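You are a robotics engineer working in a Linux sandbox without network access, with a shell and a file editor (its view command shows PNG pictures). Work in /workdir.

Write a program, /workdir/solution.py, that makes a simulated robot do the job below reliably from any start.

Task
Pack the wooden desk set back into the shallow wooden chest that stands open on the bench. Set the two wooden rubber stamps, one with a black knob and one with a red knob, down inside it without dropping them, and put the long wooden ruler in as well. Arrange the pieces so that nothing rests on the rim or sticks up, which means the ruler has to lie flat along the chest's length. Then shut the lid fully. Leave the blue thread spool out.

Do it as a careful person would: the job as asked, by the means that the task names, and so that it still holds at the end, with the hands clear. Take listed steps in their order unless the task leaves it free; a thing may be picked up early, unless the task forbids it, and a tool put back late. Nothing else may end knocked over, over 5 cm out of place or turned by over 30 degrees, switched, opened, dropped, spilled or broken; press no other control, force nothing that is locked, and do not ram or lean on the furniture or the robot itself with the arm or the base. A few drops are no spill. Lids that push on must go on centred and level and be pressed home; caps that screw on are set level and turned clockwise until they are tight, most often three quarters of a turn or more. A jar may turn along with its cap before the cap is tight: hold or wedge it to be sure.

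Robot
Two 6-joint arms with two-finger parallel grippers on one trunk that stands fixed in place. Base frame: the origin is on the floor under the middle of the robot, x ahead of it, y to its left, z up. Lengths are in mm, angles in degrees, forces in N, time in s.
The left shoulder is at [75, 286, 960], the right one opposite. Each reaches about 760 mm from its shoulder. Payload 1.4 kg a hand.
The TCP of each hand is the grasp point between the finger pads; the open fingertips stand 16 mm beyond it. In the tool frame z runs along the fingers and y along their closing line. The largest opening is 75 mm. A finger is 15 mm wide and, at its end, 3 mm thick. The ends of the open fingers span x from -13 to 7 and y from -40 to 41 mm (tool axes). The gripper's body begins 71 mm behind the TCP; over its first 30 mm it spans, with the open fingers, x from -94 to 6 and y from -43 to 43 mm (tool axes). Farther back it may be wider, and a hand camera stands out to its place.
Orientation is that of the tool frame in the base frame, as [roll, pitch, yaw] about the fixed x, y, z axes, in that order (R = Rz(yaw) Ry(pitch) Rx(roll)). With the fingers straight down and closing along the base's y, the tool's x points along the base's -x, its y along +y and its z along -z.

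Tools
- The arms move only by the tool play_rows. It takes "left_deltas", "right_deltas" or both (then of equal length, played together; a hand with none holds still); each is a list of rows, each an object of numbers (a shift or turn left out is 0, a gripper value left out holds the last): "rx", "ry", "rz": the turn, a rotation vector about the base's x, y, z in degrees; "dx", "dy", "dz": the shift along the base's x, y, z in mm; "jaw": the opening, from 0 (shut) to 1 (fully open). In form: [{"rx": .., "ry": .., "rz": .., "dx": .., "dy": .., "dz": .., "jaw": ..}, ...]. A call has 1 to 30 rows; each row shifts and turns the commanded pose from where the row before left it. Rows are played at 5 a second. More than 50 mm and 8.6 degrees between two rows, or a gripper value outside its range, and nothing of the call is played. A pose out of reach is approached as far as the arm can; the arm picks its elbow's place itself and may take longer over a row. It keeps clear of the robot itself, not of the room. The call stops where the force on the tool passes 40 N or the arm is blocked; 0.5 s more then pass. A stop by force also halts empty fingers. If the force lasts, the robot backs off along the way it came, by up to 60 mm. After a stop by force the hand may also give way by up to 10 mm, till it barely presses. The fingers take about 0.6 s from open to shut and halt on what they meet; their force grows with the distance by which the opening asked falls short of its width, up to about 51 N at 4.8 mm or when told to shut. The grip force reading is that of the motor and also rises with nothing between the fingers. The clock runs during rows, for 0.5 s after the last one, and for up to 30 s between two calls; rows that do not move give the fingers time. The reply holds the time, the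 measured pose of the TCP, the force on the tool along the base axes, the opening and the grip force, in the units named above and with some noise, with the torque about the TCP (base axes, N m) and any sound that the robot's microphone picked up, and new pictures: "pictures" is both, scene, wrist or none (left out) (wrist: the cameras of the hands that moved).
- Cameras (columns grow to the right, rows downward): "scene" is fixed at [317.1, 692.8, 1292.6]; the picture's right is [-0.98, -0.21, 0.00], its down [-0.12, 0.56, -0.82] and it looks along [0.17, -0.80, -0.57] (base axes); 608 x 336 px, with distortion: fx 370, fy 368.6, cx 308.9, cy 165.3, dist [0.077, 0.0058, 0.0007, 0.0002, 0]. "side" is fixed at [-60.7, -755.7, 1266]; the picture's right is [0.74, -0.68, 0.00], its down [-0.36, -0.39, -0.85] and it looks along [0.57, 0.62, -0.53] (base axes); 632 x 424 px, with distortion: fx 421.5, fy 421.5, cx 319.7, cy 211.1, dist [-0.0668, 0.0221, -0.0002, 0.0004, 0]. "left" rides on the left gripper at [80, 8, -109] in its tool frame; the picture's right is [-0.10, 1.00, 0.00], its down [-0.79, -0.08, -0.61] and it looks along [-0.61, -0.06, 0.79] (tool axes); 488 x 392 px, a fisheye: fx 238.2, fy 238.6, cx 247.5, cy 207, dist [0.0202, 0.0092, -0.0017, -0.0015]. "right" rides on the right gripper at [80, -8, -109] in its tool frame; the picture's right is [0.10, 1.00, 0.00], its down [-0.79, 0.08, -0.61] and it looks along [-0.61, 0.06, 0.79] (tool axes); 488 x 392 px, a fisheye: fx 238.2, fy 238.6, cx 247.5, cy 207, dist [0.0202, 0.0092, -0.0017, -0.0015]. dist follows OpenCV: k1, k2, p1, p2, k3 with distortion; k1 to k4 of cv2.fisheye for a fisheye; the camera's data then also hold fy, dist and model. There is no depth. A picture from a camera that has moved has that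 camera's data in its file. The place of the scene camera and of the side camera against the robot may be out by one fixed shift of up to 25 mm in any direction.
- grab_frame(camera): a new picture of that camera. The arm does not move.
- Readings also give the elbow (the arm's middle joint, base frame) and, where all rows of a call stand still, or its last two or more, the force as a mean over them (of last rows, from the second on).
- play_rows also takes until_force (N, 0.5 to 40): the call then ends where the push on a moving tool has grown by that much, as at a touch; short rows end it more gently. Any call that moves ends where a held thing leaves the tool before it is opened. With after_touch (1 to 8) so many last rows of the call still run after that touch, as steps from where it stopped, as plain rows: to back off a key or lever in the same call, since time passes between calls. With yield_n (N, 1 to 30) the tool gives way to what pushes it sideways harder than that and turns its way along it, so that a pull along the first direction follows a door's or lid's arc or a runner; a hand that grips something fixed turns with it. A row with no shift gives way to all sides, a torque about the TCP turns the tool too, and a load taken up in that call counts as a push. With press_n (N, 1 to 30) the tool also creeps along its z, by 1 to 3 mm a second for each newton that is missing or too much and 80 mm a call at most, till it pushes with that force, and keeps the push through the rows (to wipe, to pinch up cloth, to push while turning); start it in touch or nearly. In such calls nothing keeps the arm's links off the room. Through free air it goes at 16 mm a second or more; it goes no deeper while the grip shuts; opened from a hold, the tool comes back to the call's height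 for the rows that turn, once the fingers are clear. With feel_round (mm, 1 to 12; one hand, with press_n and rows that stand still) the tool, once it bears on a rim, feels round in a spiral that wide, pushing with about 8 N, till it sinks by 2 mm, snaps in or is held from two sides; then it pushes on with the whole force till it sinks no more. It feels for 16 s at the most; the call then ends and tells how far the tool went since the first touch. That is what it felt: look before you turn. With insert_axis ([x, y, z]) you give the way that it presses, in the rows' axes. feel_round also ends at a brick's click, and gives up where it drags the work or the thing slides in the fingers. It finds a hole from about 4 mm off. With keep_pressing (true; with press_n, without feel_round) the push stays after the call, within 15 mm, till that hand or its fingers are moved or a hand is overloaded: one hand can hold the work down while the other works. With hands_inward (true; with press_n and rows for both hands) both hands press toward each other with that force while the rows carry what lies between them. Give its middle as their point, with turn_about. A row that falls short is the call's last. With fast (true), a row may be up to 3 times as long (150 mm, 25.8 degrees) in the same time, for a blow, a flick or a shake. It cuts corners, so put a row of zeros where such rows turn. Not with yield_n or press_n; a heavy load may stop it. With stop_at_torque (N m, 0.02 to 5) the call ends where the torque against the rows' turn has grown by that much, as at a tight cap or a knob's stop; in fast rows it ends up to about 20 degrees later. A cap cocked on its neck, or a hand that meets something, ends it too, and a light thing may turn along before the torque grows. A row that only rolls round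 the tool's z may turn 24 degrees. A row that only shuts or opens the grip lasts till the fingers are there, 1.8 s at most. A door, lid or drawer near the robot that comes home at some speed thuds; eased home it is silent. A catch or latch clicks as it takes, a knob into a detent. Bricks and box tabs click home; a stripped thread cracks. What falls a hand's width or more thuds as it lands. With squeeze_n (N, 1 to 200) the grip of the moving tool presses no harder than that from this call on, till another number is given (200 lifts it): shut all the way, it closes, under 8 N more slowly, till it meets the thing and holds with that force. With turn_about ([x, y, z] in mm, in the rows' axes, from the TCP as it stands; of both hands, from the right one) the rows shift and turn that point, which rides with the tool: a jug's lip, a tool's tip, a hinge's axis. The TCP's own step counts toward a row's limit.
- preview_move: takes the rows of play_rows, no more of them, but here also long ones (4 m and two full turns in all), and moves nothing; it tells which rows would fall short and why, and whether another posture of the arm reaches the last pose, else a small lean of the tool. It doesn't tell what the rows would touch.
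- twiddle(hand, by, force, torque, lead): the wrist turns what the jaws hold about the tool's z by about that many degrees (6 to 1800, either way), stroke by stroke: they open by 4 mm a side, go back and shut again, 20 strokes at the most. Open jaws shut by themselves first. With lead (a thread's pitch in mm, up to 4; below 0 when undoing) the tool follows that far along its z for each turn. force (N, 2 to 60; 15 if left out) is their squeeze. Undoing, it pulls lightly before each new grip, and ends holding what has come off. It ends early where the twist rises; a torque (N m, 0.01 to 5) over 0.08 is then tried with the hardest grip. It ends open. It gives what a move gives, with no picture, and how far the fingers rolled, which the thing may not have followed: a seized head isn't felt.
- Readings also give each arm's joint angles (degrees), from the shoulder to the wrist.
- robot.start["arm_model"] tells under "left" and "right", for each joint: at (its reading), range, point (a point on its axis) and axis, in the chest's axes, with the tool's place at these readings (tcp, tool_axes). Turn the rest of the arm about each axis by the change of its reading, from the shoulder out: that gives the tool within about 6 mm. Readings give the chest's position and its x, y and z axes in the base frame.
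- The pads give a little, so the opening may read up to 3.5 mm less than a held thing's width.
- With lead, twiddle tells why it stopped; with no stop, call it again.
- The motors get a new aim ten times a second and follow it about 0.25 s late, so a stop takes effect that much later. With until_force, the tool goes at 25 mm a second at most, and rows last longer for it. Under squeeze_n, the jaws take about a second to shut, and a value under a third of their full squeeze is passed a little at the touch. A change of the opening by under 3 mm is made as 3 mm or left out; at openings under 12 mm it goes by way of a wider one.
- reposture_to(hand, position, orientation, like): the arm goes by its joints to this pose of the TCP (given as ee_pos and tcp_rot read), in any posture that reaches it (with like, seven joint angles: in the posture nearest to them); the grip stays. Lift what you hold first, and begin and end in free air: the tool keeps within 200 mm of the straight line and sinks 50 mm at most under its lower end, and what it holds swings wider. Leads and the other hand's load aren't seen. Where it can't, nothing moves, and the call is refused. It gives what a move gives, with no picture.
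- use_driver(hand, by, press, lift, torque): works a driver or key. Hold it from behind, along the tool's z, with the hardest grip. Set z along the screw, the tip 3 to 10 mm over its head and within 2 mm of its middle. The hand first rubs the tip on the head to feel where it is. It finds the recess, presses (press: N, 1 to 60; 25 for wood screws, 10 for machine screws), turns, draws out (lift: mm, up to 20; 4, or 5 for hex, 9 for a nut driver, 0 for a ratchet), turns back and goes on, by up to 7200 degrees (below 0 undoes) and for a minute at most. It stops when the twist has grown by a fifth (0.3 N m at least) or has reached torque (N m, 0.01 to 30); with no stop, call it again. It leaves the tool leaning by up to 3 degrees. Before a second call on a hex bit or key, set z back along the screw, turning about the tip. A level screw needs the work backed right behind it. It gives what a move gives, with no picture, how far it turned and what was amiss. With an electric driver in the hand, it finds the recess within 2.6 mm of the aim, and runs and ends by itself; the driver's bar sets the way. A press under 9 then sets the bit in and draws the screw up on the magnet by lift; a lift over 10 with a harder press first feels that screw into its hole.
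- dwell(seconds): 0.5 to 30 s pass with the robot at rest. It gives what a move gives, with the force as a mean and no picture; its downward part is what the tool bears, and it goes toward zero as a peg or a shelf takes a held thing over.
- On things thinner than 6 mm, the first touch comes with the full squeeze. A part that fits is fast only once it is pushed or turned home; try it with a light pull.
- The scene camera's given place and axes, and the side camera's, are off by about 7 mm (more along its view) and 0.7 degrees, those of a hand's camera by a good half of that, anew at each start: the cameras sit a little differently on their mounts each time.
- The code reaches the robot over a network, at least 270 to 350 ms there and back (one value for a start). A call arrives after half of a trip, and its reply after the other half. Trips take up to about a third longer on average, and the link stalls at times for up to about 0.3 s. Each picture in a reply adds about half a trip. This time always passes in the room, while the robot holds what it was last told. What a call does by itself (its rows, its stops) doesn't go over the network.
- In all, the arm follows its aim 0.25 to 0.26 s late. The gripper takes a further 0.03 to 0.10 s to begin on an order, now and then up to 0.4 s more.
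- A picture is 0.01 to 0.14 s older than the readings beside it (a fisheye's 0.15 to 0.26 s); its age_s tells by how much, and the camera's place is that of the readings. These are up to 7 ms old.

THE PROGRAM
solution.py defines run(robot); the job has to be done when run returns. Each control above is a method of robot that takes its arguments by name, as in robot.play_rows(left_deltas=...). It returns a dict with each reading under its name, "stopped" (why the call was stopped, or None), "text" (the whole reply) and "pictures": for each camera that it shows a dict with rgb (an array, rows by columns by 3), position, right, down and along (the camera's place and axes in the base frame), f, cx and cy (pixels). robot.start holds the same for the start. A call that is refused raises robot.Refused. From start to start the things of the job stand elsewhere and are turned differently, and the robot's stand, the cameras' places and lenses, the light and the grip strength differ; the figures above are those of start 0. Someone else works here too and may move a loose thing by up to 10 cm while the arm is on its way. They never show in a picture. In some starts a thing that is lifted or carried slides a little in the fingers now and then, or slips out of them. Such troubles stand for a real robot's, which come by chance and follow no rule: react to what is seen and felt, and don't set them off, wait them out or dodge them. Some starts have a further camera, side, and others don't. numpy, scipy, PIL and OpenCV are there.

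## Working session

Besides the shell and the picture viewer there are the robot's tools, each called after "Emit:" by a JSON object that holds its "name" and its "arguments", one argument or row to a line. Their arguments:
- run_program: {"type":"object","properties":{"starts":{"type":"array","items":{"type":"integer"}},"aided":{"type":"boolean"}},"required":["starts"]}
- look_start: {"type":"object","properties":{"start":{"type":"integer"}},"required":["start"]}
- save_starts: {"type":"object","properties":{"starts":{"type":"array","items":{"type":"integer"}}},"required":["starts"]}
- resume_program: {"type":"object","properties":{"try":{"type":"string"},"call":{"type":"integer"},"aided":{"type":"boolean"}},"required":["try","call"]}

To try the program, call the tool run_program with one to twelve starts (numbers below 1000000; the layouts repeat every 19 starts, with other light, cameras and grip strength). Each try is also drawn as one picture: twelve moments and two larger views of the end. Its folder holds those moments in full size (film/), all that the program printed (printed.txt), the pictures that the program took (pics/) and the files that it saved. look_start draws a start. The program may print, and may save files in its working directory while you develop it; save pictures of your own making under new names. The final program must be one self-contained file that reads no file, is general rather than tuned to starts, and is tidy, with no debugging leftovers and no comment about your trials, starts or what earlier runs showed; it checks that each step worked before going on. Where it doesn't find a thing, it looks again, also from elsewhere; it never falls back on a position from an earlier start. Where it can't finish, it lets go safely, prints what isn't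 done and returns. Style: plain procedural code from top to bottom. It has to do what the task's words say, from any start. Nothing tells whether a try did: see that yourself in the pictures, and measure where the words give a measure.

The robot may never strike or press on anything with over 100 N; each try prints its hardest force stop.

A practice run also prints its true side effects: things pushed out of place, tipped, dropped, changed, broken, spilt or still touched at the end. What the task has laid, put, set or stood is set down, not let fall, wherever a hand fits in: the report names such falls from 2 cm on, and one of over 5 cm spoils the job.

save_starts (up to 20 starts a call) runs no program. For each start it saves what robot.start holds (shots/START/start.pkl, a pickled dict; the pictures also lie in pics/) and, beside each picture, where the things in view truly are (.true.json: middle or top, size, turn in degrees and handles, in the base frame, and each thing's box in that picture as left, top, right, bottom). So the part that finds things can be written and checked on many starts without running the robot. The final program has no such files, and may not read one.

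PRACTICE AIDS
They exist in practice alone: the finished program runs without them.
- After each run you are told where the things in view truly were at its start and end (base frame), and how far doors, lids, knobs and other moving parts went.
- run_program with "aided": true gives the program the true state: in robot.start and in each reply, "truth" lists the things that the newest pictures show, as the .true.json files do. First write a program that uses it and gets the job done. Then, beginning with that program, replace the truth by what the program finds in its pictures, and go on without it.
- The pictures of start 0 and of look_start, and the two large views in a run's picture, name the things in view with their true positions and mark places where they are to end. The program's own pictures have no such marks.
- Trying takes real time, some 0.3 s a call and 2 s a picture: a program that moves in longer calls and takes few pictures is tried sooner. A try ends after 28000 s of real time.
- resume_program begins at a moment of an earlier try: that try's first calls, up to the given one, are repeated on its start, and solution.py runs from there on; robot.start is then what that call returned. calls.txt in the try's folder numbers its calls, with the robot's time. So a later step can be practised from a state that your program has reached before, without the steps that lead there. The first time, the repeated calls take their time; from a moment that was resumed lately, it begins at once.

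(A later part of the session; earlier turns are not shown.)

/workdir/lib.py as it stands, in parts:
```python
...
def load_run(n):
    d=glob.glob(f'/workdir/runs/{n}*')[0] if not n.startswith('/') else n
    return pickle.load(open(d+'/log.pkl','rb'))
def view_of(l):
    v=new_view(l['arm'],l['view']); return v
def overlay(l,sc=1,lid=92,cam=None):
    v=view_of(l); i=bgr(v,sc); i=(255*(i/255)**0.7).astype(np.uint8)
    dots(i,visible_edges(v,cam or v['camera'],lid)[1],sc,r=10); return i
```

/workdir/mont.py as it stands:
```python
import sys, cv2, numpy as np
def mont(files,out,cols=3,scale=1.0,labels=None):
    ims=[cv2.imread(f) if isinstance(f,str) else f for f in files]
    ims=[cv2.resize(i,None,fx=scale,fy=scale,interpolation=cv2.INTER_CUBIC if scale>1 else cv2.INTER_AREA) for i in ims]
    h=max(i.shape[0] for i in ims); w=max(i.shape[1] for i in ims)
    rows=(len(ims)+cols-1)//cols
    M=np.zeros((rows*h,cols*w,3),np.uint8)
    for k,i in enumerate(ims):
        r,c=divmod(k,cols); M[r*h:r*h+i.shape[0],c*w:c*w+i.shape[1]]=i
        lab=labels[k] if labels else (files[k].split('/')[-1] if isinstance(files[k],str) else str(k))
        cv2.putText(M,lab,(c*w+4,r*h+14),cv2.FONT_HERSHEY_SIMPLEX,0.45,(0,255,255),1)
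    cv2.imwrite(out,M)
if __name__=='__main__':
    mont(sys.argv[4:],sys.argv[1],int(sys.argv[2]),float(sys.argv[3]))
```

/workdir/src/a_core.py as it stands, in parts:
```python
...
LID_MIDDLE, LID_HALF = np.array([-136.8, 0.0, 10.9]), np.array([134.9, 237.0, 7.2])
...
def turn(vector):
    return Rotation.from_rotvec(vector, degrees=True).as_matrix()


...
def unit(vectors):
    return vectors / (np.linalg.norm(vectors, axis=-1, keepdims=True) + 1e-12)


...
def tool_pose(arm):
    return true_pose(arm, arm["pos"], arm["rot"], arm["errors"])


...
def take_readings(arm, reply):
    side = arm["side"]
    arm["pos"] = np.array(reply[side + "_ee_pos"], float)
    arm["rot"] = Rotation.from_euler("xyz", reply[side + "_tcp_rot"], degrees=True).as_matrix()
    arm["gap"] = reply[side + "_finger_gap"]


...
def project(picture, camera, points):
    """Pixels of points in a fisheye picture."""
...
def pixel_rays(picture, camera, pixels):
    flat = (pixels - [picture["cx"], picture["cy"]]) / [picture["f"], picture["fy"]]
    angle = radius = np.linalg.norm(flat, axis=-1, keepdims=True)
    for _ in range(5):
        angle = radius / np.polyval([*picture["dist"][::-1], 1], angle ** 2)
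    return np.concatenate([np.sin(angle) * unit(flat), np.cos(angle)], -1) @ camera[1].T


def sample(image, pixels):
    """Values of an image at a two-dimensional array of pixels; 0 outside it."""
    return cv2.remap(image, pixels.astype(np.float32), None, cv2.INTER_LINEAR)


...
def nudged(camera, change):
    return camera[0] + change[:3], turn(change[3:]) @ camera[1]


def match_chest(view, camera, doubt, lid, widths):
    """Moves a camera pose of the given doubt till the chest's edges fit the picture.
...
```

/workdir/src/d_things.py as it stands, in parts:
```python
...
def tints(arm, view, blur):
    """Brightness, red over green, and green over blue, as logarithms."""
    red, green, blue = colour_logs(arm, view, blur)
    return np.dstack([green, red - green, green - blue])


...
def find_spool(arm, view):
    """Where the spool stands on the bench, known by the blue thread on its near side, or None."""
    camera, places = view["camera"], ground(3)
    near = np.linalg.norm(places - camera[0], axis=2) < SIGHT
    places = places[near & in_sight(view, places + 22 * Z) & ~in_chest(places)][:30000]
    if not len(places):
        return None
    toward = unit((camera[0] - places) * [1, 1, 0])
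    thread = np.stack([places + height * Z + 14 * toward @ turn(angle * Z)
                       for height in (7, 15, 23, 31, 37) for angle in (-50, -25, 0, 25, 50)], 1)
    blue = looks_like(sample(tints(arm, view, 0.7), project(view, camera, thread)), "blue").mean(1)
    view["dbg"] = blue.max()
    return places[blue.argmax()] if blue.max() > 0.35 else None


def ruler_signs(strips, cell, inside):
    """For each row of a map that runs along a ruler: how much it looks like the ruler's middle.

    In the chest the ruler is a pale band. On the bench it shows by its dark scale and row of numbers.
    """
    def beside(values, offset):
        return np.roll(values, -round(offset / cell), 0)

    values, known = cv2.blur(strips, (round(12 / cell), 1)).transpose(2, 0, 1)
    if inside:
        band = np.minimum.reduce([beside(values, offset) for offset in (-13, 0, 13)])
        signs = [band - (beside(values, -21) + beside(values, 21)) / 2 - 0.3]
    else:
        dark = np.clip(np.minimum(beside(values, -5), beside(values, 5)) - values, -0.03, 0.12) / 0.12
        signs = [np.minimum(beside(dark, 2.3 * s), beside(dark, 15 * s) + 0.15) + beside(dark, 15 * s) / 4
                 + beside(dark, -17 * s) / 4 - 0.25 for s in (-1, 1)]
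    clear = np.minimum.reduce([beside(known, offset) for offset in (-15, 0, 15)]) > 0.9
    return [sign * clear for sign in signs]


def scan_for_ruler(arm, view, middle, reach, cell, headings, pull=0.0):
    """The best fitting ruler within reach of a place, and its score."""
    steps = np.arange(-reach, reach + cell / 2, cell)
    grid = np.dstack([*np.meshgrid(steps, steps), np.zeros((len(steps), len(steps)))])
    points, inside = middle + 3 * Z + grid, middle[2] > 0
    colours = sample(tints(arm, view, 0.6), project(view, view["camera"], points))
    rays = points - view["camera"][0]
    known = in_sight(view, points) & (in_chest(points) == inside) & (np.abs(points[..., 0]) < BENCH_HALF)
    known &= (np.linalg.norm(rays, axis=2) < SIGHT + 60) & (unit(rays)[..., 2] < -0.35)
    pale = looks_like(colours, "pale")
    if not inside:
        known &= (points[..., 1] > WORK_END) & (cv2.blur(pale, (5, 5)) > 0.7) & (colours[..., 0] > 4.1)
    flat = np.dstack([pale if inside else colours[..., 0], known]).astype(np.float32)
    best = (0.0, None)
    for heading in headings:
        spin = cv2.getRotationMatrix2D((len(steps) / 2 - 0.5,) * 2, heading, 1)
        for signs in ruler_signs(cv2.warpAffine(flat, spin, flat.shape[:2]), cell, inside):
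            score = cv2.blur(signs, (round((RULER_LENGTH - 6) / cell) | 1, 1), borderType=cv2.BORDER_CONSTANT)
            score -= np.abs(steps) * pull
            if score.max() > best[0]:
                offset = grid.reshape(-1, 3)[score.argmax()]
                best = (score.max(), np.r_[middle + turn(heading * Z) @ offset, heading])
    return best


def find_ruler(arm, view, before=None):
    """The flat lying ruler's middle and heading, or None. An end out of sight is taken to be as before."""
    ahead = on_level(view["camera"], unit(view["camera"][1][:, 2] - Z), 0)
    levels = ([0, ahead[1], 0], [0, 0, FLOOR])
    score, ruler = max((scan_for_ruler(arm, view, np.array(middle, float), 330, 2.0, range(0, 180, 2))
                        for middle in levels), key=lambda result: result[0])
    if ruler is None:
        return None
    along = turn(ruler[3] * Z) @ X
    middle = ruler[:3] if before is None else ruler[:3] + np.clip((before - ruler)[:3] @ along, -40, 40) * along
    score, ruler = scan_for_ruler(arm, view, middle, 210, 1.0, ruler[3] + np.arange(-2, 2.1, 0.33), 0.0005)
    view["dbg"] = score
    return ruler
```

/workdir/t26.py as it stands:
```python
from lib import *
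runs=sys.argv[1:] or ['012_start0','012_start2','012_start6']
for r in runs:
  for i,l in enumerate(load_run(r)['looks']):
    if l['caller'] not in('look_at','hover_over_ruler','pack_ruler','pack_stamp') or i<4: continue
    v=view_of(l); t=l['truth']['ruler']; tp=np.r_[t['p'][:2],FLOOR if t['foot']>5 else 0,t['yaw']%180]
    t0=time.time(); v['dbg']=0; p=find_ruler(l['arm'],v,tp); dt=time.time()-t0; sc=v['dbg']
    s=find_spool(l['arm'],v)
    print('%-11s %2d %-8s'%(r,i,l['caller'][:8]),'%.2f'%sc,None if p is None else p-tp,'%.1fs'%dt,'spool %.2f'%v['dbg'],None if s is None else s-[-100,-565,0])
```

View /workdir/v/m.png

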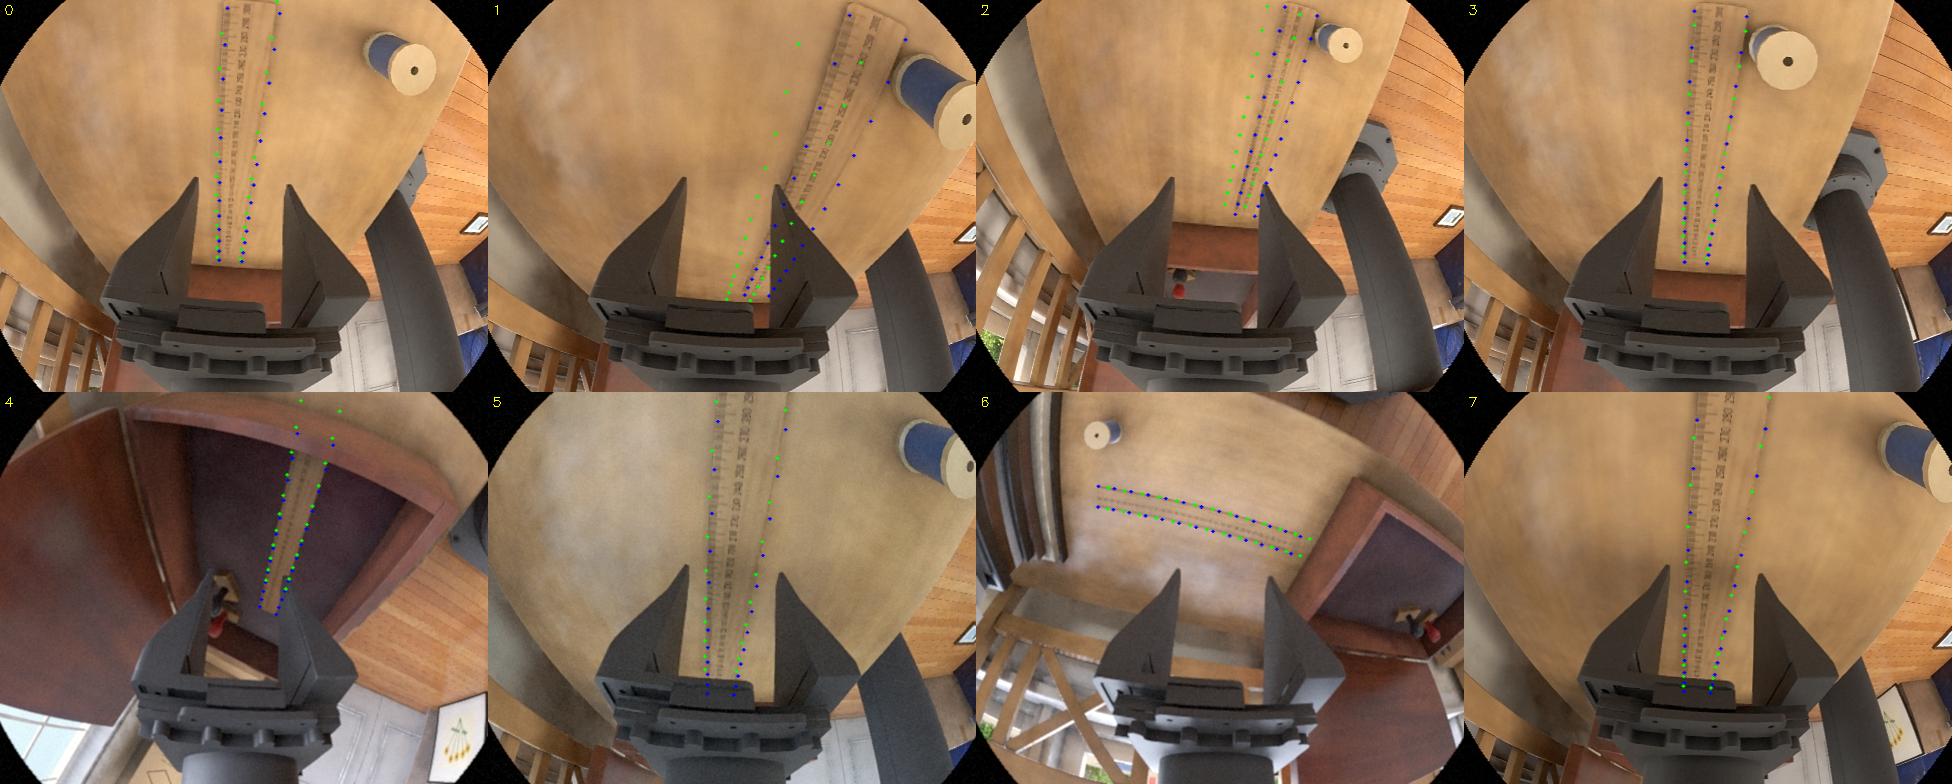

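```bash
cd /workdir && python3 - <<'E'
s=open('/workdir/src/d_things.py').read()
i=s.index('def ruler_signs'); j=s.index('def scan_for_ruler')
s=s[:i]+'''def ruler_signs(strips, cell, inside):
    """For a map whose rows run along a ruler: how much each cell looks like the ruler's middle line.

    In the chest the ruler is a pale band. On the bench it shows by a dark scale at one edge,
    a mottled row of numbers, and the other edge; there is one result for either way round.
    """
    def beside(values, offset):
        return np.roll(values, -round(offset / cell), 0)

    run = (round(10 / cell) | 1, 1)
    values, known = cv2.blur(strips, run).transpose(2, 0, 1)
    clear = np.minimum.reduce([beside(known, offset) for offset in (-15, 0, 15)]) > 0.9
    if inside:
        band = np.minimum.reduce([beside(values, offset) for offset in (-13, 0, 13)])
        return [clear * (band - (beside(values, -21) + beside(values, 21)) / 2 - 0.3)]
    dark = np.clip(np.minimum(beside(values, -5), beside(values, 5)) - values, -0.03, 0.2) / 0.12
    mottled = cv2.blur(np.abs(strips[..., 0] - values), run).clip(0, 0.08) / 0.12
    signs = []
    for s in (-1, 1):
        edge, numbers, scale = (beside(dark, s * offset) for offset in (-17, 2.3, 15))
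        signs.append(clear * (np.minimum(numbers, scale + 0.15).clip(max=1) + 0.3 * (scale + edge) - 0.25
                              + beside(mottled, 2.3 * s) - beside(mottled, 15 * s)))
    return signs


'''+s[j:]
s=s.replace('''    middle = ruler[:3] if before is None else ruler[:3] + np.clip((before - ruler)[:3] @ along, -40, 40) * along
    score, ruler = scan_for_ruler(arm, view, middle, 210,''','''    slide = 0 if before is None else (before - ruler)[:3] @ along
    middle = ruler[:3] + (slide * along if abs(slide) < 130 else 0)
    score, ruler = scan_for_ruler(arm, view, middle, 270,''')
s=s.replace("blue.max() > 0.35","blue.max() > 0.2")
open('/workdir/src/d_things.py','w').write(s)
E
cat > t28.py <<'E'
from lib import *
for r in ['012_start0','012_start2','012_start6','012_start5','012_start7','012_start12','010_start1','010_start4']:
  s=r
  for i,l in enumerate(load_run(r)['looks']):
    if l['caller'] not in('look_at','hover_over_ruler','pack_ruler') or i<6: continue
    v=view_of(l); t=l['truth']['ruler']; h=t['yaw']%180; cam=v['camera']
    if t['foot']>5: continue
    a,b=np.meshgrid(np.arange(-200,200,1.),np.arange(-50,50.1,1.))
    P=np.r_[t['p'][:2],3]+a[...,None]*turn(h*Z)[:,0]+b[...,None]*turn(h*Z)[:,1]
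    uv=project(v,cam,P); g=sample(tints(l['arm'],v,.6),uv)[...,0]; k=(sample(v['free'],uv)>.9)&(unit(P-cam[0])[...,2]<-.35)&(g>4.1)
    S=ruler_signs(np.dstack([g,k]).astype(np.float32),1.,False)
    s+=' | %d %.2f/%.2f'%(i,*[x[20:80,50:350].mean(1).max() for x in S])
  print(s)
E
python3 t28.py; python3 t26.py 012_start2 012_start6 012_start7 012_start12 | awk '$4>0.12 || /spool 0.[1-9]/'
```

```text
012_start0 | 6 1.44/0.65 | 22 1.44/0.62 | 23 1.73/0.63 | 24 1.15/0.39 | 25 1.59/0.60 | 26 1.31/0.74 | 27 1.08/0.51
012_start2 | 6 1.27/0.59 | 27 1.23/0.47 | 28 1.08/0.28 | 29 0.59/0.05 | 30 1.22/0.37 | 31 1.25/0.79 | 32 0.86/0.31
012_start6 | 6 1.66/0.61 | 17 1.61/0.70 | 18 1.24/0.49 | 19 1.03/0.23
012_start5 | 6 1.49/0.68 | 17 1.46/0.66 | 18 1.35/0.39 | 19 1.17/0.25
012_start7 | 6 1.72/0.68 | 17 1.66/0.69 | 18 1.34/0.45 | 19 0.22/0.15 | 20 1.02/0.65 | 21 1.42/0.63 | 22 1.31/0.38
012_start12 | 6 1.33/0.50 | 17 1.10/0.53 | 18 1.40/0.59 | 19 1.18/0.33
010_start1 | 6 1.49/0.64 | 27 1.40/0.62 | 28 1.55/0.63 | 29 0.83/0.37 | 30 1.61/0.66 | 31 1.19/0.70 | 32 0.93/0.32
010_start4 | 6 1.46/0.54 | 17 1.40/0.52 | 18 1.57/0.42 | 19 1.31/0.26
012_start2   6 look_at  1.26 [-2. -7.  0. -0.] 0.8s spool 0.34 [ 1. -8. -0.]
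012_start2  11 pack_sta 0.09 [4.  0.1 0.  1. ] 0.8s spool 0.19 None
012_start2  21 pack_sta 0.06 [ -5.7 177.1  13.5  18. ] 0.8s spool 0.14 None
012_start2  27 look_at  1.22 [ 0.  -3.   0.   0.3] 0.8s spool 0.24 [ 1. -5. -0.]
012_start2  28 hover_ov 1.06 [-1. -5.  0. -0.] 0.8s spool 0.31 [16.  4. -0.]
012_start2  29 hover_ov 0.65 [-1.  -5.   0.   0.3] 0.8s spool 0.04 None
012_start2  30 pack_rul 1.53 [-0.3 -4.   0.   0.7] 0.8s spool 0.71 [ 1.  1. -0.]
012_start2  31 hover_ov 1.30 [ -0.8 -10.    0.    0.3] 0.8s spool 0.53 [-2. -5. -0.]
012_start2  32 hover_ov 0.80 [-0.9 -7.5  0.   0.3] 0.8s spool 0.75 [-2. -2. -0.]
012_start2  35 pack_rul 0.38 [ 2.  0.  0. -1.] 0.8s spool 0.00 None
012_start6   5 look_at  0.37 [ 1.  3.  0. -0.] 1.0s spool 0.00 None
012_start6   6 look_at  1.65 [ 1. -8.  0. -0.] 0.9s spool 0.34 [  1. -11.  -0.]
012_start6  17 look_at  1.60 [ 1. -6.  0. -0.] 1.0s spool 0.29 [ 1.  1. -0.]
012_start6  18 hover_ov 1.23 [ 1.  -6.   0.  -0.3] 0.9s spool 0.38 [-2. -5. -0.]
012_start6  19 hover_ov 1.01 [ 2.  -0.   0.  -0.3] 1.0s spool 0.64 [-2. -2. -0.]
012_start6  22 pack_rul 0.70 [-0.  1.  0. -0.] 0.9s spool 0.00 None
012_start7   6 look_at  1.73 [ 0.  -8.   0.   0.3] 0.9s spool 0.34 [  1. -11.  -0.]
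012_start7  17 look_at  1.65 [ 1. -5.  0. -0.] 0.9s spool 0.31 [ 1.  1. -0.]
012_start7  18 hover_ov 1.32 [  3. -12.   0.  -0.] 0.8s spool 0.50 [ 1. -5. -0.]
012_start7  19 hover_ov 0.35 [ 4.5 -2.3  0.  -0.7] 0.8s spool 0.80 [ 1. -8. -0.]
012_start7  20 pack_rul 1.11 [ 2.  -2.1  0.  -0.7] 0.8s spool 0.18 None
012_start7  21 hover_ov 1.47 [ 0.5 -8.   0.  -0.3] 0.9s spool 0.10 None
012_start7  22 hover_ov 1.35 [ 1.7 -0.1  0.  -0.3] 0.9s spool 0.46 [ 1. -5. -0.]
012_start7  25 pack_rul 0.69 [ 1.  2.  0. -0.] 0.8s spool 0.00 None
012_start12  6 look_at  1.30 [-1. -4.  0. -0.] 1.0s spool 0.27 [ 1. -5. -0.]
012_start12 17 look_at  1.10 [ 1.  -7.   0.  -0.3] 0.8s spool 0.26 [ 1. -5. -0.]
012_start12 18 hover_ov 1.38 [  2. -13.   0.  -0.] 0.8s spool 0.38 [ 4. -5. -0.]
012_start12 19 hover_ov 1.16 [ 2. -0.  0. -0.] 0.8s spool 0.65 [ 4. -5. -0.]
012_start12 22 pack_rul 0.70 [ 1.  0.  0. -0.] 0.8s spool 0.00 None
```

```bash
cd /workdir && python3 - <<'E'
s=open('/workdir/src/d_things.py').read()
s=s.replace("return [clear * (band - (beside(values, -21) + beside(values, 21)) / 2 - 0.3)]","return [clear * (2 * band - beside(values, -21) - beside(values, 21) - 0.6)]")
s=s.replace('''    view["dbg"] = score
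    return ruler
''','''    view["dbg"] = score
    return ruler if score > 0.5 else None
''')
open('/workdir/src/d_things.py','w').write(s)
E
cat > t29.py <<'E'
from lib import *
R=load_run('012_start6'); L=R['looks']
arm=dict(L[23]['arm'])
for n in range(89,104):
    name,k,r=R['log'][n]; take_readings(arm,r); p,Q=tool_pose(arm)
    tips=[p+Q@[0,s*arm['gap']/2,16] for s in(-1,1)]
    print(n+1,len(k.get('left_deltas',[])),p,'tips',*tips,'F',r['left_ft_force'],r['left_joint angles'], 'elbow',r['left_elbow'])
f=cv2.imread('runs/012_start6/film/08_169s.png'); print(f.shape)
mont([overlay(L[23],1.3),overlay(L[24],1.3),f],'v/m.png',3)
E
python3 t29.py
```

```text
90 1 [ 85.5 176.5 409.1] tips [ 70.8 180.3 371.4] [122.3 182.1 425.6] F [-3.3, 1.2, 2.0] [30.8, 42.3, 0.0, 93.8, 11.1, 125.5, -64.6] elbow [230.1, 199.1, 1155.1]
91 5 [138.3 178.1 391.9] tips [121.4 184.5 355.4] [176.  182.8 406.6] F [-13.5, 5.4, 2.3] [28.1, 55.9, 0.0, 72.2, 21.6, 125.8, -68.6] elbow [271.0, 188.0, 1108.1]
92 1 [139.2 181.6 386.4] tips [121.9 188.1 350.1] [177.  186.3 400.8] F [-11.0, -1.0, 3.8] [27.6, 56.5, 0.0, 72.2, 21.3, 125.6, -68.9] elbow [273.2, 189.0, 1106.2]
93 1 [143.8 187.  385.1] tips [126.8 192.9 348.5] [181.4 192.3 399.8] F [-8.2, -0.9, 2.3] [26.9, 56.8, 0.0, 72.0, 20.3, 125.2, -68.8] elbow [275.0, 191.0, 1104.2]
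94 1 [145.7 186.4 386.8] tips [129.2 192.1 349.9] [183.  191.9 402.1] F [-3.0, -3.1, 1.1] [26.8, 56.8, 0.0, 72.0, 19.5, 125.3, -68.8] elbow [274.9, 191.0, 1105.0]
95 1 [146.7 186.5 387. ] tips [130.4 192.  350.1] [184.  191.9 402.4] F [-17.8, 6.3, 1.3] [26.8, 56.9, 0.0, 71.9, 19.3, 125.3, -68.8] elbow [275.1, 191.0, 1103.8]
96 1 [148.6 186.1 389.3] tips [132.5 191.4 352.2] [185.8 191.7 404.9] F [-11.8, 3.3, 0.4] [26.8, 56.9, 0.0, 71.4, 19.5, 125.3, -68.7] elbow [275.1, 191.0, 1103.8]
97 1 [148.6 186.1 389.4] tips [132.5 191.4 352.3] [185.8 191.7 405. ] F [-10.2, 1.6, 0.0] [26.8, 56.9, 0.0, 71.4, 19.5, 125.3, -68.7] elbow [275.1, 191.0, 1103.8]
98 6 [155.6 187.3 351.1] tips [141.4 192.4 313.3] [191.9 193.3 368.6] F [-7.8, 1.3, 3.0] [26.6, 62.1, 0.0, 72.6, 10.0, 126.5, -69.2] elbow [287.0, 186.8, 1084.0]
99 2 [155.3 186.1 347.9] tips [140.8 191.  310.1] [191.7 191.9 365. ] F [-2.3, -1.3, 3.3] [26.5, 62.2, 0.0, 72.8, 9.8, 125.6, -69.4] elbow [287.0, 187.0, 1083.1]
100 2 [155.2 185.4 343.5] tips [140.5 190.2 305.8] [191.8 191.2 360.4] F [-8.3, 1.6, 2.1] [26.5, 62.7, 0.0, 72.6, 9.7, 125.2, -69.3] elbow [288.0, 186.1, 1080.9]
101 1 [155.1 186.  339.5] tips [140.3 190.7 301.9] [191.8 191.7 356.2] F [-3.0, -0.4, 2.2] [26.4, 63.1, 0.0, 72.6, 9.5, 124.9, -69.3] elbow [289.0, 186.1, 1080.1]
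102 1 [151.7 186.6 337.3] tips [136.2 191.7 300. ] [188.6 192.1 353.4] F [0.1, -0.1, 1.2] [26.5, 63.1, 0.0, 72.7, 10.5, 124.9, -69.3] elbow [289.0, 186.1, 1080.1]
103 2 [140.7 186.5 337.4] tips [125.1 192.  300.2] [177.7 191.8 353.4] F [7.6, -3.2, -1.7] [27.1, 61.2, 0.0, 76.7, 8.9, 125.5, -69.2] elbow [283.9, 185.0, 1086.8]
104 1 [135.9 190.1 343.4] tips [125.5 197.  313.2] [167.1 194.5 352.2] F [-0.6, 0.8, 3.8] [27.2, 60.2, 0.0, 76.9, 11.8, 126.1, -70.9] elbow [282.0, 185.9, 1091.3]
(400, 640, 3)
```

View /workdir/v/m.png

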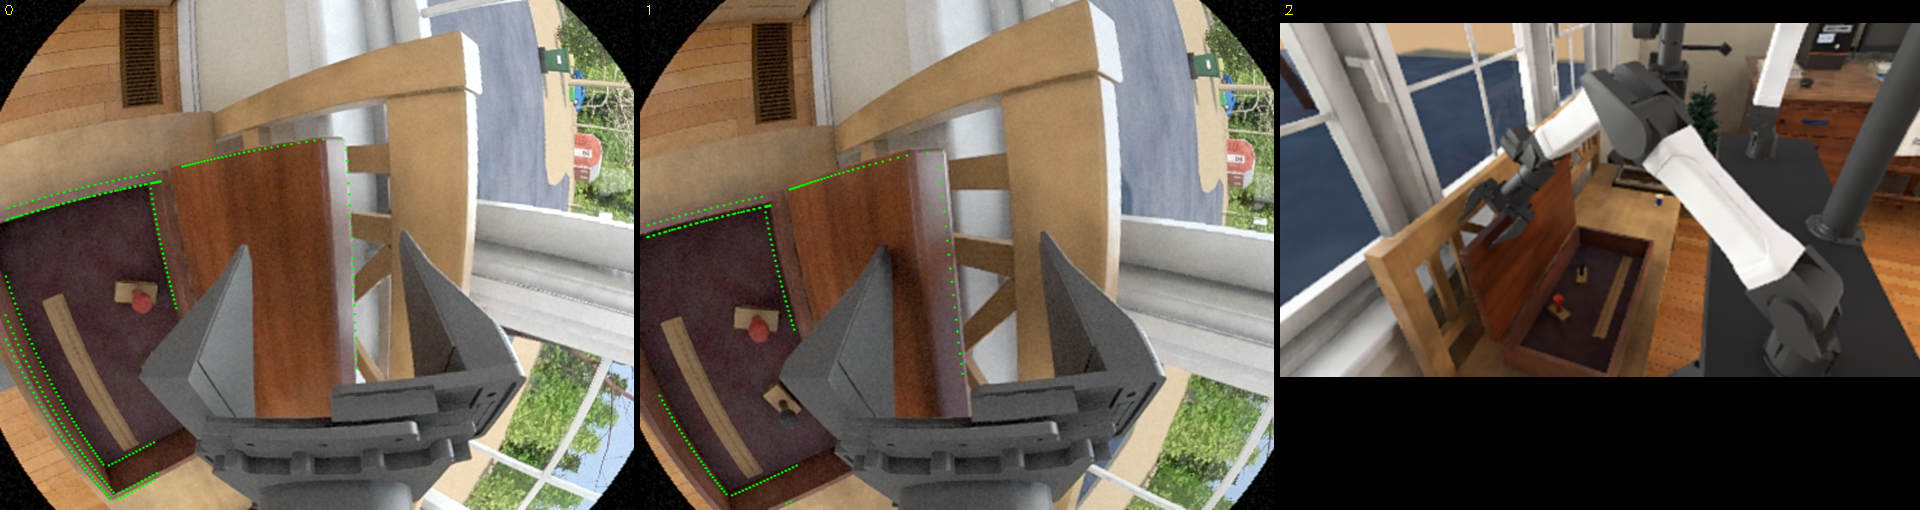

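```bash
cd /workdir && cat > t30.py <<'E'
from lib import *
R=load_run('012_start6'); L=R['looks']; c=R['c']
last=None
for n,(name,k,r) in enumerate(R['log']):
    if r.get('truth') and n>80:
        print(n+1,[(e['name'][-10:],(np.array(e.get('centre',e.get('top',[0,0,0])))-c).tolist(),e.get('yaw'),e.get('now')) for e in r['truth'] if 'stamp' not in e['name'] and 'ruler' not in e['name']])
        if n>138: break
# triangulate the backrest's corner points and the lid's corners
def tri(ps):
    A=np.zeros((3,3)); b=np.zeros(3)
    for i,uv in ps:
        v=L[i]['view']; d=pixel_rays(v,v['camera'],np.array(uv)/1.3); M=np.eye(3)-np.outer(d,d); A+=M; b+=M@v['camera'][0]
    return np.linalg.solve(A,b)
print(L[23]['view']['camera'][0],L[24]['view']['camera'][0])
print('rail corner',tri([(23,(462,88)),(24,(1098-640,73))]),tri([(23,(388,100)),(24,(1016-640,102))]),'lid corner',tri([(23,(328,139)),(24,(914-640,152))]),tri([(23,(344,139)),(24,(945-640,150))]))
print([e for e in R['log'][89][2]['truth'] if 'chest' in e['name']])
E
python3 t30.py | cut -c1-900; tail -20 runs/012_start6/printed.txt | cut -c1-600
```

```text
82 [('ware chest', [0.0, 0.0, 13.0], -90.0, None), (' chest lid', [153.0, 0.0, 226.0], None, 92.0), ('ware chest', [0.0, 0.0, 44.0], -90.0, None), ('oden bench', [53.0, -270.0, -24.0], -90.0, None)]
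83 [('ware chest', [0.0, 0.0, 13.0], -90.0, None), (' chest lid', [153.0, 0.0, 226.0], None, 92.0), ('ware chest', [0.0, 0.0, 44.0], -90.0, None), ('oden bench', [53.0, -270.0, -24.0], -90.0, None)]
84 [('ware chest', [0.0, 0.0, 13.0], -90.0, None), (' chest lid', [153.0, 0.0, 226.0], None, 92.0), ('ware chest', [0.0, 0.0, 44.0], -90.0, None), ('oden bench', [53.0, -270.0, -24.0], -90.0, None)]
85 [('ware chest', [0.0, 0.0, 13.0], -90.0, None), (' chest lid', [153.0, 0.0, 226.0], None, 92.0), ('ware chest', [0.0, 0.0, 44.0], -90.0, None), ('oden bench', [53.0, -270.0, -24.0], -90.0, None)]
86 [('ware chest', [0.0, 0.0, 13.0], -90.0, None), (' chest lid', [153.0, 0.0, 226.0], None, 92.0), ('ware chest', [0.0, 0.0, 44.0], -90.0, None), ('oden bench', [53.0, -270.0, -24.0], -90.0, None)]
87 [('ware chest', [0.0, 0.0, 13.0], -90.0, None), (' chest lid', [153.0, 0.0, 226.0], None, 92.0)]
88 [('ware chest', [0.0, 0.0, 13.0], -90.0, None), (' chest lid', [153.0, 0.0, 226.0], None, 92.0)]
89 [('ware chest', [0.0, 0.0, 13.0], -90.0, None), (' chest lid', [153.0, 0.0, 226.0], None, 92.0), (' sash lock', [372.0, 115.0, 641.0], None, -0.0), ('ware chest', [0.0, 0.0, 44.0], -90.0, None)]
90 [('ware chest', [0.0, 0.0, 13.0], -90.0, None), (' chest lid', [153.0, 0.0, 226.0], None, 92.0), (' sash lock', [372.0, 115.0, 641.0], None, -0.0), ('ware chest', [0.0, 0.0, 44.0], -90.0, None)]
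91 [('ware chest', [0.0, 0.0, 13.0], -90.0, None), (' chest lid', [153.0, 0.0, 226.0], None, 92.0), (' sash lock', [372.0, 115.0, 641.0], None, -0.0), ('ware chest', [0.0, 0.0, 44.0], -90.0, None), ('ndow crank', [366.0, 551.0, 251.0], None, -0.0)]
92 [('ware chest', [0.0, 0.0, 13.0], -90.0, None), (' chest lid', [153.0, 0.0, 226.0], None, 92.0), (' sash lock', [372.0, 115.0, 641.0], None, -0.0), ('ware chest', [0.0, 0.0, 44.0], -90.0, None), ('ndow crank', [366.0, 551.0, 251.0], None, -0.0)]
93 [('ware chest', [3.0, 2.0, 13.0], -91.0, None), (' chest lid', [156.0, 0.0, 226.0], None, 92.0), (' sash lock', [372.0, 115.0, 641.0], None, -0.0), ('ware chest', [3.0, 2.0, 44.0], -91.0, None), ('ndow crank', [366.0, 551.0, 251.0], None, -0.0)]
94 [('ware chest', [4.0, 2.0, 13.0], -91.0, None), (' chest lid', [158.0, 0.0, 226.0], None, 92.0), (' sash lock', [372.0, 115.0, 641.0], None, -0.0), ('ware chest', [4.0, 2.0, 44.0], -91.0, None), ('ndow crank', [366.0, 551.0, 251.0], None, -0.0)]
95 [('ware chest', [5.0, 3.0, 13.0], -91.0, None), (' chest lid', [158.0, 0.0, 226.0], None, 92.0), (' sash lock', [372.0, 115.0, 641.0], None, -0.0), ('ware chest', [5.0, 3.0, 44.0], -91.0, None), ('ndow crank', [366.0, 551.0, 251.0], None, -0.0)]
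96 [('ware chest', [6.0, 3.0, 13.0], -91.0, None), (' chest lid', [159.0, -1.0, 226.0], None, 92.0), (' sash lock', [372.0, 115.0, 641.0], None, -0.0), ('ware chest', [6.0, 3.0, 44.0], -91.0, None), ('ndow crank', [366.0, 551.0, 251.0], None, -0.0)]
97 [('ware chest', [6.0, 3.0, 13.0], -91.0, None), (' chest lid', [159.0, -1.0, 226.0], None, 92.0), (' sash lock', [372.0, 115.0, 641.0], None, -0.0), ('ware chest', [6.0, 3.0, 44.0], -91.0, None), ('ndow crank', [366.0, 551.0, 251.0], None, -0.0)]
98 [('ware chest', [13.0, 6.0, 13.0], -93.0, None), (' chest lid', [166.0, -1.0, 226.0], None, 92.0), (' sash lock', [372.0, 115.0, 641.0], None, -0.0), ('ware chest', [13.0, 6.0, 44.0], -93.0, None), ('ndow crank', [366.0, 551.0, 251.0], None, -0.0)]
99 [('ware chest', [13.0, 6.0, 13.0], -93.0, None), (' chest lid', [166.0, -1.0, 226.0], None, 92.0), (' sash lock', [372.0, 115.0, 641.0], None, -0.0), ('ware chest', [13.0, 6.0, 44.0], -93.0, None), ('ndow crank', [366.0, 551.0, 251.0], None, -0.0)]
100 [('ware chest', [13.0, 6.0, 13.0], -93.0, None), (' chest lid', [166.0, -1.0, 226.0], None, 92.0), (' sash lock', [372.0, 115.0, 641.0], None, -0.0), ('ware chest', [13.0, 6.0, 44.0], -93.0, None), ('ndow crank', [366.0, 551.0, 251.0], None, -0.0)]
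101 [('ware chest', [13.0, 6.0, 13.0], -93.0, None), (' chest lid', [166.0, -1.0, 226.0], None, 92.0), (' sash lock', [372.0, 115.0, 641.0], None, -0.0), ('ware chest', [13.0, 6.0, 44.0], -93.0, None), ('ndow crank', [366.0, 551.0, 251.0], None, -0.0)]
102 [('ware chest', [13.0, 6.0, 13.0], -93.0, None), (' chest lid', [166.0, -1.0, 226.0], None, 92.0), (' sash lock', [372.0, 115.0, 641.0], None, -0.0), ('ware chest', [13.0, 6.0, 44.0], -93.0, None), ('ndow crank', [366.0, 551.0, 251.0], None, -0.0)]
103 [('ware chest', [13.0, 6.0, 13.0], -93.0, None), (' chest lid', [161.0, -1.0, 226.0], None, 90.0), ('ware chest', [13.0, 6.0, 44.0], -93.0, None), (' sash lock', [372.0, 115.0, 641.0], None, -0.0), ('ndow crank', [366.0, 551.0, 251.0], None, -0.0)]
104 [('ware chest', [13.0, 6.0, 13.0], -93.0, None), (' chest lid', [156.0, -1.0, 226.0], None, 87.8), (' sash lock', [372.0, 115.0, 641.0], None, -0.0), ('ware chest', [13.0, 6.0, 44.0], -93.0, None), ('ndow crank', [366.0, 551.0, 251.0], None, -0.0)]
105 [('ware chest', [13.0, 6.0, 13.0], -93.0, None), (' chest lid', [144.0, 0.0, 226.0], None, 83.0), ('ware chest', [13.0, 6.0, 44.0], -93.0, None), (' sash lock', [372.0, 115.0, 641.0], None, -0.0), ('ndow crank', [366.0, 551.0, 251.0], None, -0.0)]
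106 [('ware chest', [13.0, 6.0, 13.0], -93.0, None), (' chest lid', [144.0, 0.0, 226.0], None, 83.0), ('ware chest', [13.0, 6.0, 44.0], -93.0, None), (' sash lock', [372.0, 115.0, 641.0], None, -0.0), ('ndow crank', [366.0, 551.0, 251.0], None, -0.0)]
107 [('ware chest', [13.0, 6.0, 13.0], -93.0, None), (' chest lid', [127.0, 1.0, 225.0], None, 75.8), ('ware chest', [13.0, 6.0, 44.0], -93.0, None), (' sash lock', [372.0, 115.0, 641.0], None, -0.0)]
108 [('ware chest', [13.0, 6.0, 13.0], -93.0, None), (' chest lid', [127.0, 1.0, 225.0], None, 75.8), ('ware chest', [13.0, 6.0, 44.0], -93.0, None), (' sash lock', [372.0, 115.0, 641.0], None, -0.0)]
109 [('ware chest', [13.0, 6.0, 13.0], -93.0, None), (' chest lid', [113.0, 1.0, 222.0], None, 69.9), ('ware chest', [13.0, 6.0, 44.0], -93.0, None), (' sash lock', [372.0, 115.0, 641.0], None, -0.0)]
110 [('ware chest', [13.0, 6.0, 13.0], -93.0, None), (' chest lid', [113.0, 1.0, 222.0], None, 69.9), ('ware chest', [13.0, 6.0, 44.0], -93.0, None), (' sash lock', [372.0, 115.0, 641.0], None, -0.0)]
111 [('ware chest', [13.0, 6.0, 13.0], -93.0, None), (' chest lid', [95.0, 2.0, 215.0], None, 61.7), ('ware chest', [13.0, 6.0, 44.0], -93.0, None)]
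112 [('ware chest', [13.0, 6.0, 13.0], -93.0, None), (' chest lid', [95.0, 2.0, 215.0], None, 61.7), ('ware chest', [13.0, 6.0, 44.0], -93.0, None)]
113 [('ware chest', [13.0, 6.0, 13.0], -93.0, None), (' chest lid', [70.0, 3.0, 201.0], None, 50.1), ('ware chest', [13.0, 6.0, 44.0], -93.0, None)]
114 [('ware chest', [13.0, 6.0, 13.0], -93.0, None), (' chest lid', [70.0, 4.0, 201.0], None, 50.0), ('ware chest', [13.0, 6.0, 44.0], -93.0, None)]
115 [('ware chest', [13.0, 6.0, 13.0], -93.0, None), (' chest lid', [58.0, 4.0, 192.0], None, 43.6), ('ware chest', [13.0, 6.0, 44.0], -93.0, None)]
116 [('ware chest', [13.0, 6.0, 13.0], -93.0, None), (' chest lid', [59.0, 4.0, 192.0], None, 43.8), ('ware chest', [13.0, 6.0, 44.0], -93.0, None)]
117 [('ware chest', [13.0, 6.0, 13.0], -93.0, None), (' chest lid', [58.0, 4.0, 192.0], None, 43.5), ('ware chest', [13.0, 6.0, 44.0], -93.0, None)]
118 [('ware chest', [13.0, 6.0, 13.0], -93.0, None), (' chest lid', [47.0, 5.0, 180.0], None, 36.8), ('ware chest', [13.0, 6.0, 44.0], -93.0, None)]
119 [('ware chest', [13.0, 6.0, 13.0], -93.0, None), (' chest lid', [47.0, 5.0, 180.0], None, 36.7), ('ware chest', [13.0, 6.0, 44.0], -93.0, None)]
120 [('ware chest', [13.0, 6.0, 13.0], -93.0, None), (' chest lid', [46.0, 5.0, 179.0], None, 36.3), ('ware chest', [13.0, 6.0, 44.0], -93.0, None)]
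121 [('ware chest', [13.0, 6.0, 13.0], -93.0, None), (' chest lid', [35.0, 5.0, 165.0], None, 29.0), ('ware chest', [13.0, 6.0, 44.0], -93.0, None)]
122 [('ware chest', [13.0, 6.0, 13.0], -93.0, None), (' chest lid', [35.0, 5.0, 165.0], None, 29.0), ('ware chest', [13.0, 6.0, 44.0], -93.0, None)]
123 [('ware chest', [13.0, 7.0, 13.0], -93.0, None), (' chest lid', [34.0, 5.0, 163.0], None, 27.9), ('ware chest', [13.0, 7.0, 44.0], -93.0, None)]
124 [('ware chest', [13.0, 7.0, 13.0], -93.0, None), (' chest lid', [25.0, 6.0, 147.0], None, 20.1), ('ware chest', [13.0, 7.0, 44.0], -93.0, None)]
125 [('ware chest', [13.0, 7.0, 13.0], -93.0, None), (' chest lid', [25.0, 6.0, 147.0], None, 20.1), ('ware chest', [13.0, 7.0, 44.0], -93.0, None)]
126 [('ware chest', [13.0, 7.0, 13.0], -93.0, None), (' chest lid', [24.0, 6.0, 145.0], None, 19.1), ('ware chest', [13.0, 7.0, 44.0], -93.0, None)]
127 [('ware chest', [14.0, 6.0, 13.0], -93.0, None), (' chest lid', [20.0, 6.0, 130.0], None, 12.6), ('ware chest', [14.0, 6.0, 44.0], -93.0, None)]
128 [('ware chest', [14.0, 6.0, 13.0], -93.0, None), (' chest lid', [20.0, 6.0, 130.0], None, 12.6), ('ware chest', [14.0, 6.0, 44.0], -93.0, None)]
129 [('ware chest', [15.0, 7.0, 13.0], -93.0, None), (' chest lid', [20.0, 6.0, 128.0], None, 11.8), ('ware chest', [15.0, 7.0, 44.0], -93.0, None)]
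130 [('ware chest', [15.0, 7.0, 13.0], -93.0, None), (' chest lid', [17.0, 7.0, 115.0], None, 6.2), ('ware chest', [15.0, 7.0, 44.0], -93.0, None)]
131 [('ware chest', [15.0, 7.0, 13.0], -93.0, None), (' chest lid', [17.0, 7.0, 115.0], None, 6.2), ('ware chest', [15.0, 7.0, 44.0], -93.0, None)]
132 [('ware chest', [15.0, 7.0, 13.0], -93.0, None), (' chest lid', [17.0, 7.0, 114.0], None, 5.5), ('ware chest', [15.0, 7.0, 44.0], -93.0, None)]
133 [('ware chest', [15.0, 7.0, 13.0], -93.0, None), (' chest lid', [16.0, 7.0, 109.0], None, 3.5), ('ware chest', [15.0, 7.0, 44.0], -93.0, None)]
134 [('ware chest', [15.0, 7.0, 13.0], -93.0, None), (' chest lid', [16.0, 7.0, 109.0], None, 3.5), ('ware chest', [15.0, 7.0, 44.0], -93.0, None)]
135 [('ware chest', [16.0, 7.0, 13.0], -94.0, None), (' chest lid', [17.0, 7.0, 109.0], None, 3.4), ('ware chest', [16.0, 7.0, 44.0], -94.0, None)]
136 [('ware chest', [16.0, 7.0, 13.0], -94.0, None), (' chest lid', [17.0, 7.0, 109.0], None, 3.4), ('ware chest', [16.0, 7.0, 44.0], -94.0, None)]
137 [('ware chest', [16.0, 7.0, 13.0], -94.0, None), (' chest lid', [17.0, 7.0, 108.0], None, 3.3), ('ware chest', [16.0, 7.0, 44.0], -94.0, None)]
138 [('ware chest', [16.0, 7.0, 13.0], -94.0, None), (' chest lid', [17.0, 7.0, 108.0], None, 3.3), ('ware chest', [16.0, 7.0, 44.0], -94.0, None)]
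139 [('ware chest', [16.0, 7.0, 13.0], -94.0, None), (' chest lid', [16.0, 7.0, 108.0], None, 3.1), ('ware chest', [16.0, 7.0, 44.0], -94.0, None)]
140 [('ware chest', [16.0, 7.0, 13.0], -94.0, None), (' chest lid', [16.0, 7.0, 108.0], None, 3.1), ('ware chest', [16.0, 7.0, 44.0], -94.0, None)]
[ -5.1 222.3 500.4] [ 59.5 223.  486.6]
rail corner [209.2 270.7 430.4] [306.  289.5 310.5] lid corner [153.8 237.4 353.9] [185.5 239.  341.6]
[{'name': 'silverware chest', 'top': [440.0, -15.0, 468.0], 'size': [420.0, 220.0], 'yaw': -90.0}, {'name': 'silverware chest lid', 'centre': [593.0, -15.0, 681.0], 'handles': [[598.0, -15.0, 817.0]], 'moves': 'turns', 'axis': [0.0, 1.0, 0.0], 'pivot': [577.0, -15.0, 544.0], 'now': 92.0, 'shut_open': [0.0, 92.0]}, {'name': 'silverware chest', 'centre': [440.0, -15.0, 499.0], 'size': [470.0, 270.0, 88.0], 'yaw': -90.0, 'tilt': 0, 'foot_top_z': [455.0, 543.0]}]
t 266.9 calls 155 looks 32 ['[113 193.5] STOP stopped in row 3 (left hand): the held thing left the tool; the commanded pose is now the mea', '[114 194.6] STOP stopped in row 1 (left hand): the held thing left the tool; the commanded pose is now the mea', '[135 227.5] STOP stopped in row 4 (left hand): the held thing left the tool; the commanded pose is now the mea', '[145 247.6] HEARD heard: thud']
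```

```bash
cd /workdir && cat > t31.py <<'E'
import lib
from lib import *
lib.LID_HALF[2]=10; 
for r in ['012_start6','012_start5','012_start0','012_start12','012_start2','012_start7']:
  L=load_run(r)['looks']
  for i in [i for i,l in enumerate(L) if l['caller']=='lower_lid'][:2]:
    l=L[i]; v=view_of(l); cam=v['camera']; res=[]
    for dx in(-10,0,10,20,30):
        # slide the camera in x while keeping the chest's middle at the same pixel
        a=unit(np.array([0,0,40])-cam[0]); c=cam[0]+dx*X; b=unit(np.array([0,0,40])-c)
        c0=(c,turn(np.degrees(np.cross(a,b)))@cam[1])
        ch,info,q=match_chest(v,c0,np.diag([15,15,15,3,3,3])**2.,92,(5,3,2,1.5,1,1))
        res.append('%s q%.2f'%(nudged(c0,ch)[0]-cam[0],q))
    print(r,i,l['arm']['side'],'q%.2f'%v['quality'],*res,'sd',np.sqrt(np.diag(np.linalg.inv(info)))[:3])
    print('    errors',l['arm']['errors'])
E
python3 t31.py
```

```text
012_start6 23 left q0.67 [26.2  4.5 -6.9] q0.79 [27.3  4.7 -7.2] q0.79 [28.2  4.8 -7.5] q0.79 [49.2  5.1 -3.2] q0.75 [50.6  5.  -3.9] q0.75 sd [3.3 1.  1.8]
    errors [   0.3    0.3    0.1   -1.3   -1.6   -2.3 -468.    15.1 -444.8    2.7   -3.6   -0.3   -1.2    0.4    0. ]
012_start6 24 left q0.79 [ 5.7 -1.4 -0.6] q0.80 [ 7.  -1.  -1.6] q0.80 [ 8.1 -0.7 -2.4] q0.80 [ 44.7   4.9 -14.8] q0.72 [ 45.6   5.2 -15.9] q0.72 sd [2.9 1.3 3.5]
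    errors [  -0.1    0.2    0.    -1.    -1.9   -2.7 -467.1   15.9 -445.8    3.4   -2.7   -0.6   -0.9    0.2    0. ]
012_start5 23 left q0.78 [-1.6 -0.3 -0.1] q0.78 [-0.5 -0.2 -0.4] q0.78 [ 0.4 -0.1 -0.7] q0.78 [18.5  1.5  5.6] q0.79 [19.1  1.6  5.3] q0.79 sd [3.1 1.  1.5]
    errors [  -0.6    0.2    0.1   -1.3   -0.9    0.2 -444.7  -29.3 -450.6   -4.     2.9    1.4   -0.1   -0.5    0.1]
012_start5 24 left q0.74 [-3.3 -1.2  3. ] q0.77 [-2.6 -1.   2.5] q0.77 [-1.9 -0.6  1.9] q0.77 [25.4  5.4 -1.4] q0.72 [26.   5.7 -2.1] q0.72 sd [2.7 1.4 3.1]
    errors [  -0.7    0.3    0.    -1.3   -0.9    0.1 -445.8  -28.4 -450.9   -4.1    2.7    1.3   -0.2   -0.5    0.1]
012_start0 31 left q0.70 [ 1.8 -4.5 11.3] q0.67 [15.1  8.4  5.2] q0.75 [15.7  8.8  4.9] q0.75 [16.3  9.1  4.7] q0.75 [16.7  9.4  4.5] q0.75 sd [2.8 2.7 1.4]
    errors [   0.1    0.2   -0.1    2.5   -0.    -3.  -529.7  -82.2 -455.1    1.1    2.2   -2.5    0.1   -0.    -0.1]
012_start0 32 left q0.72 [-6.8 -2.   0.7] q0.76 [-6.  -1.2  0.2] q0.76 [12.3  2.2  7.3] q0.70 [12.9  2.9  6.7] q0.70 [13.5  3.4  6.2] q0.70 sd [2.5 4.  2.5]
    errors [   0.     0.2    0.     2.4   -0.    -3.  -529.1  -81.8 -454.8    1.1    2.1   -2.5    0.1   -0.1   -0.1]
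012_start12 23 left q0.74 [-0.3  2.6 -3.4] q0.75 [17.3  7.9  3.9] q0.74 [17.8  8.1  3.6] q0.74 [18.4  8.3  3.3] q0.74 [18.8  8.5  3.1] q0.74 sd [2.7 1.3 1.5]
    errors [  -0.5    0.1   -0.1    2.3   -1.2   -0.7 -430.3  -83.2 -453.3   -0.3   -1.2   -3.5    0.2   -0.4    0.1]
012_start12 24 left q0.74 [-4.2 -1.   0.7] q0.73 [20.1  9.2 -0.8] q0.71 [20.5  9.6 -1.2] q0.72 [20.9  9.8 -1.6] q0.72 [21.2 10.  -1.9] q0.72 sd [2.1 1.9 2.3]
    errors [  -0.5    0.1   -0.     2.3   -1.3   -0.6 -429.9  -83.4 -453.1   -0.3   -1.2   -3.5    0.2   -0.4    0. ]
012_start2 36 left q0.74 [10.9 -1.5  7.9] q0.73 [12.1 -1.   7.6] q0.73 [16.5  6.7  6. ] q0.72 [17.2  6.9  5.8] q0.72 [17.7  7.2  5.6] q0.72 sd [2.7 2.4 1.2]
    errors [   0.7   -0.1    0.3   -0.5    2.2    1.5 -538.6 -183.7 -455.     4.9   -4.    -8.2   -0.1   -0.2    0.2]
012_start2 37 left q0.74 [-4.6  4.4 -3.6] q0.73 [-4.1  2.9 -2.5] q0.73 [10.7  2.6  8.3] q0.71 [11.1  2.9  8. ] q0.71 [11.7  3.4  7.5] q0.71 sd [2.5 3.9 2.3]
    errors [   0.7   -0.1    0.3   -0.5    2.2    1.5 -538.6 -183.6 -454.9    4.8   -4.1   -8.1   -0.1   -0.2    0.2]
012_start7 26 right q0.67 [14.3  4.1  5.9] q0.76 [15.   3.9  5.6] q0.76 [15.8  3.9  5.3] q0.76 [16.5  3.9  5.1] q0.76 [17.2  3.8  4.8] q0.76 sd [3.2 0.8 1.3]
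    errors [   0.4   -0.3    0.6   -0.3    2.4   -5.8 -484.9  -78.3 -456.2   -0.2    2.5    4.3   -0.4   -0.4    0.1]
012_start7 27 right q0.72 [-8.   1.3  1.3] q0.77 [-7.5  1.2  1. ] q0.77 [20.7  3.5 -1.6] q0.78 [21.   3.4 -1.8] q0.78 [21.2  3.4 -2.1] q0.78 sd [2.  0.7 1.8]
    errors [   0.4   -0.3    0.6   -0.3    2.5   -5.8 -484.8  -78.3 -456.1   -0.2    2.4    4.3   -0.4   -0.5    0.1]
```

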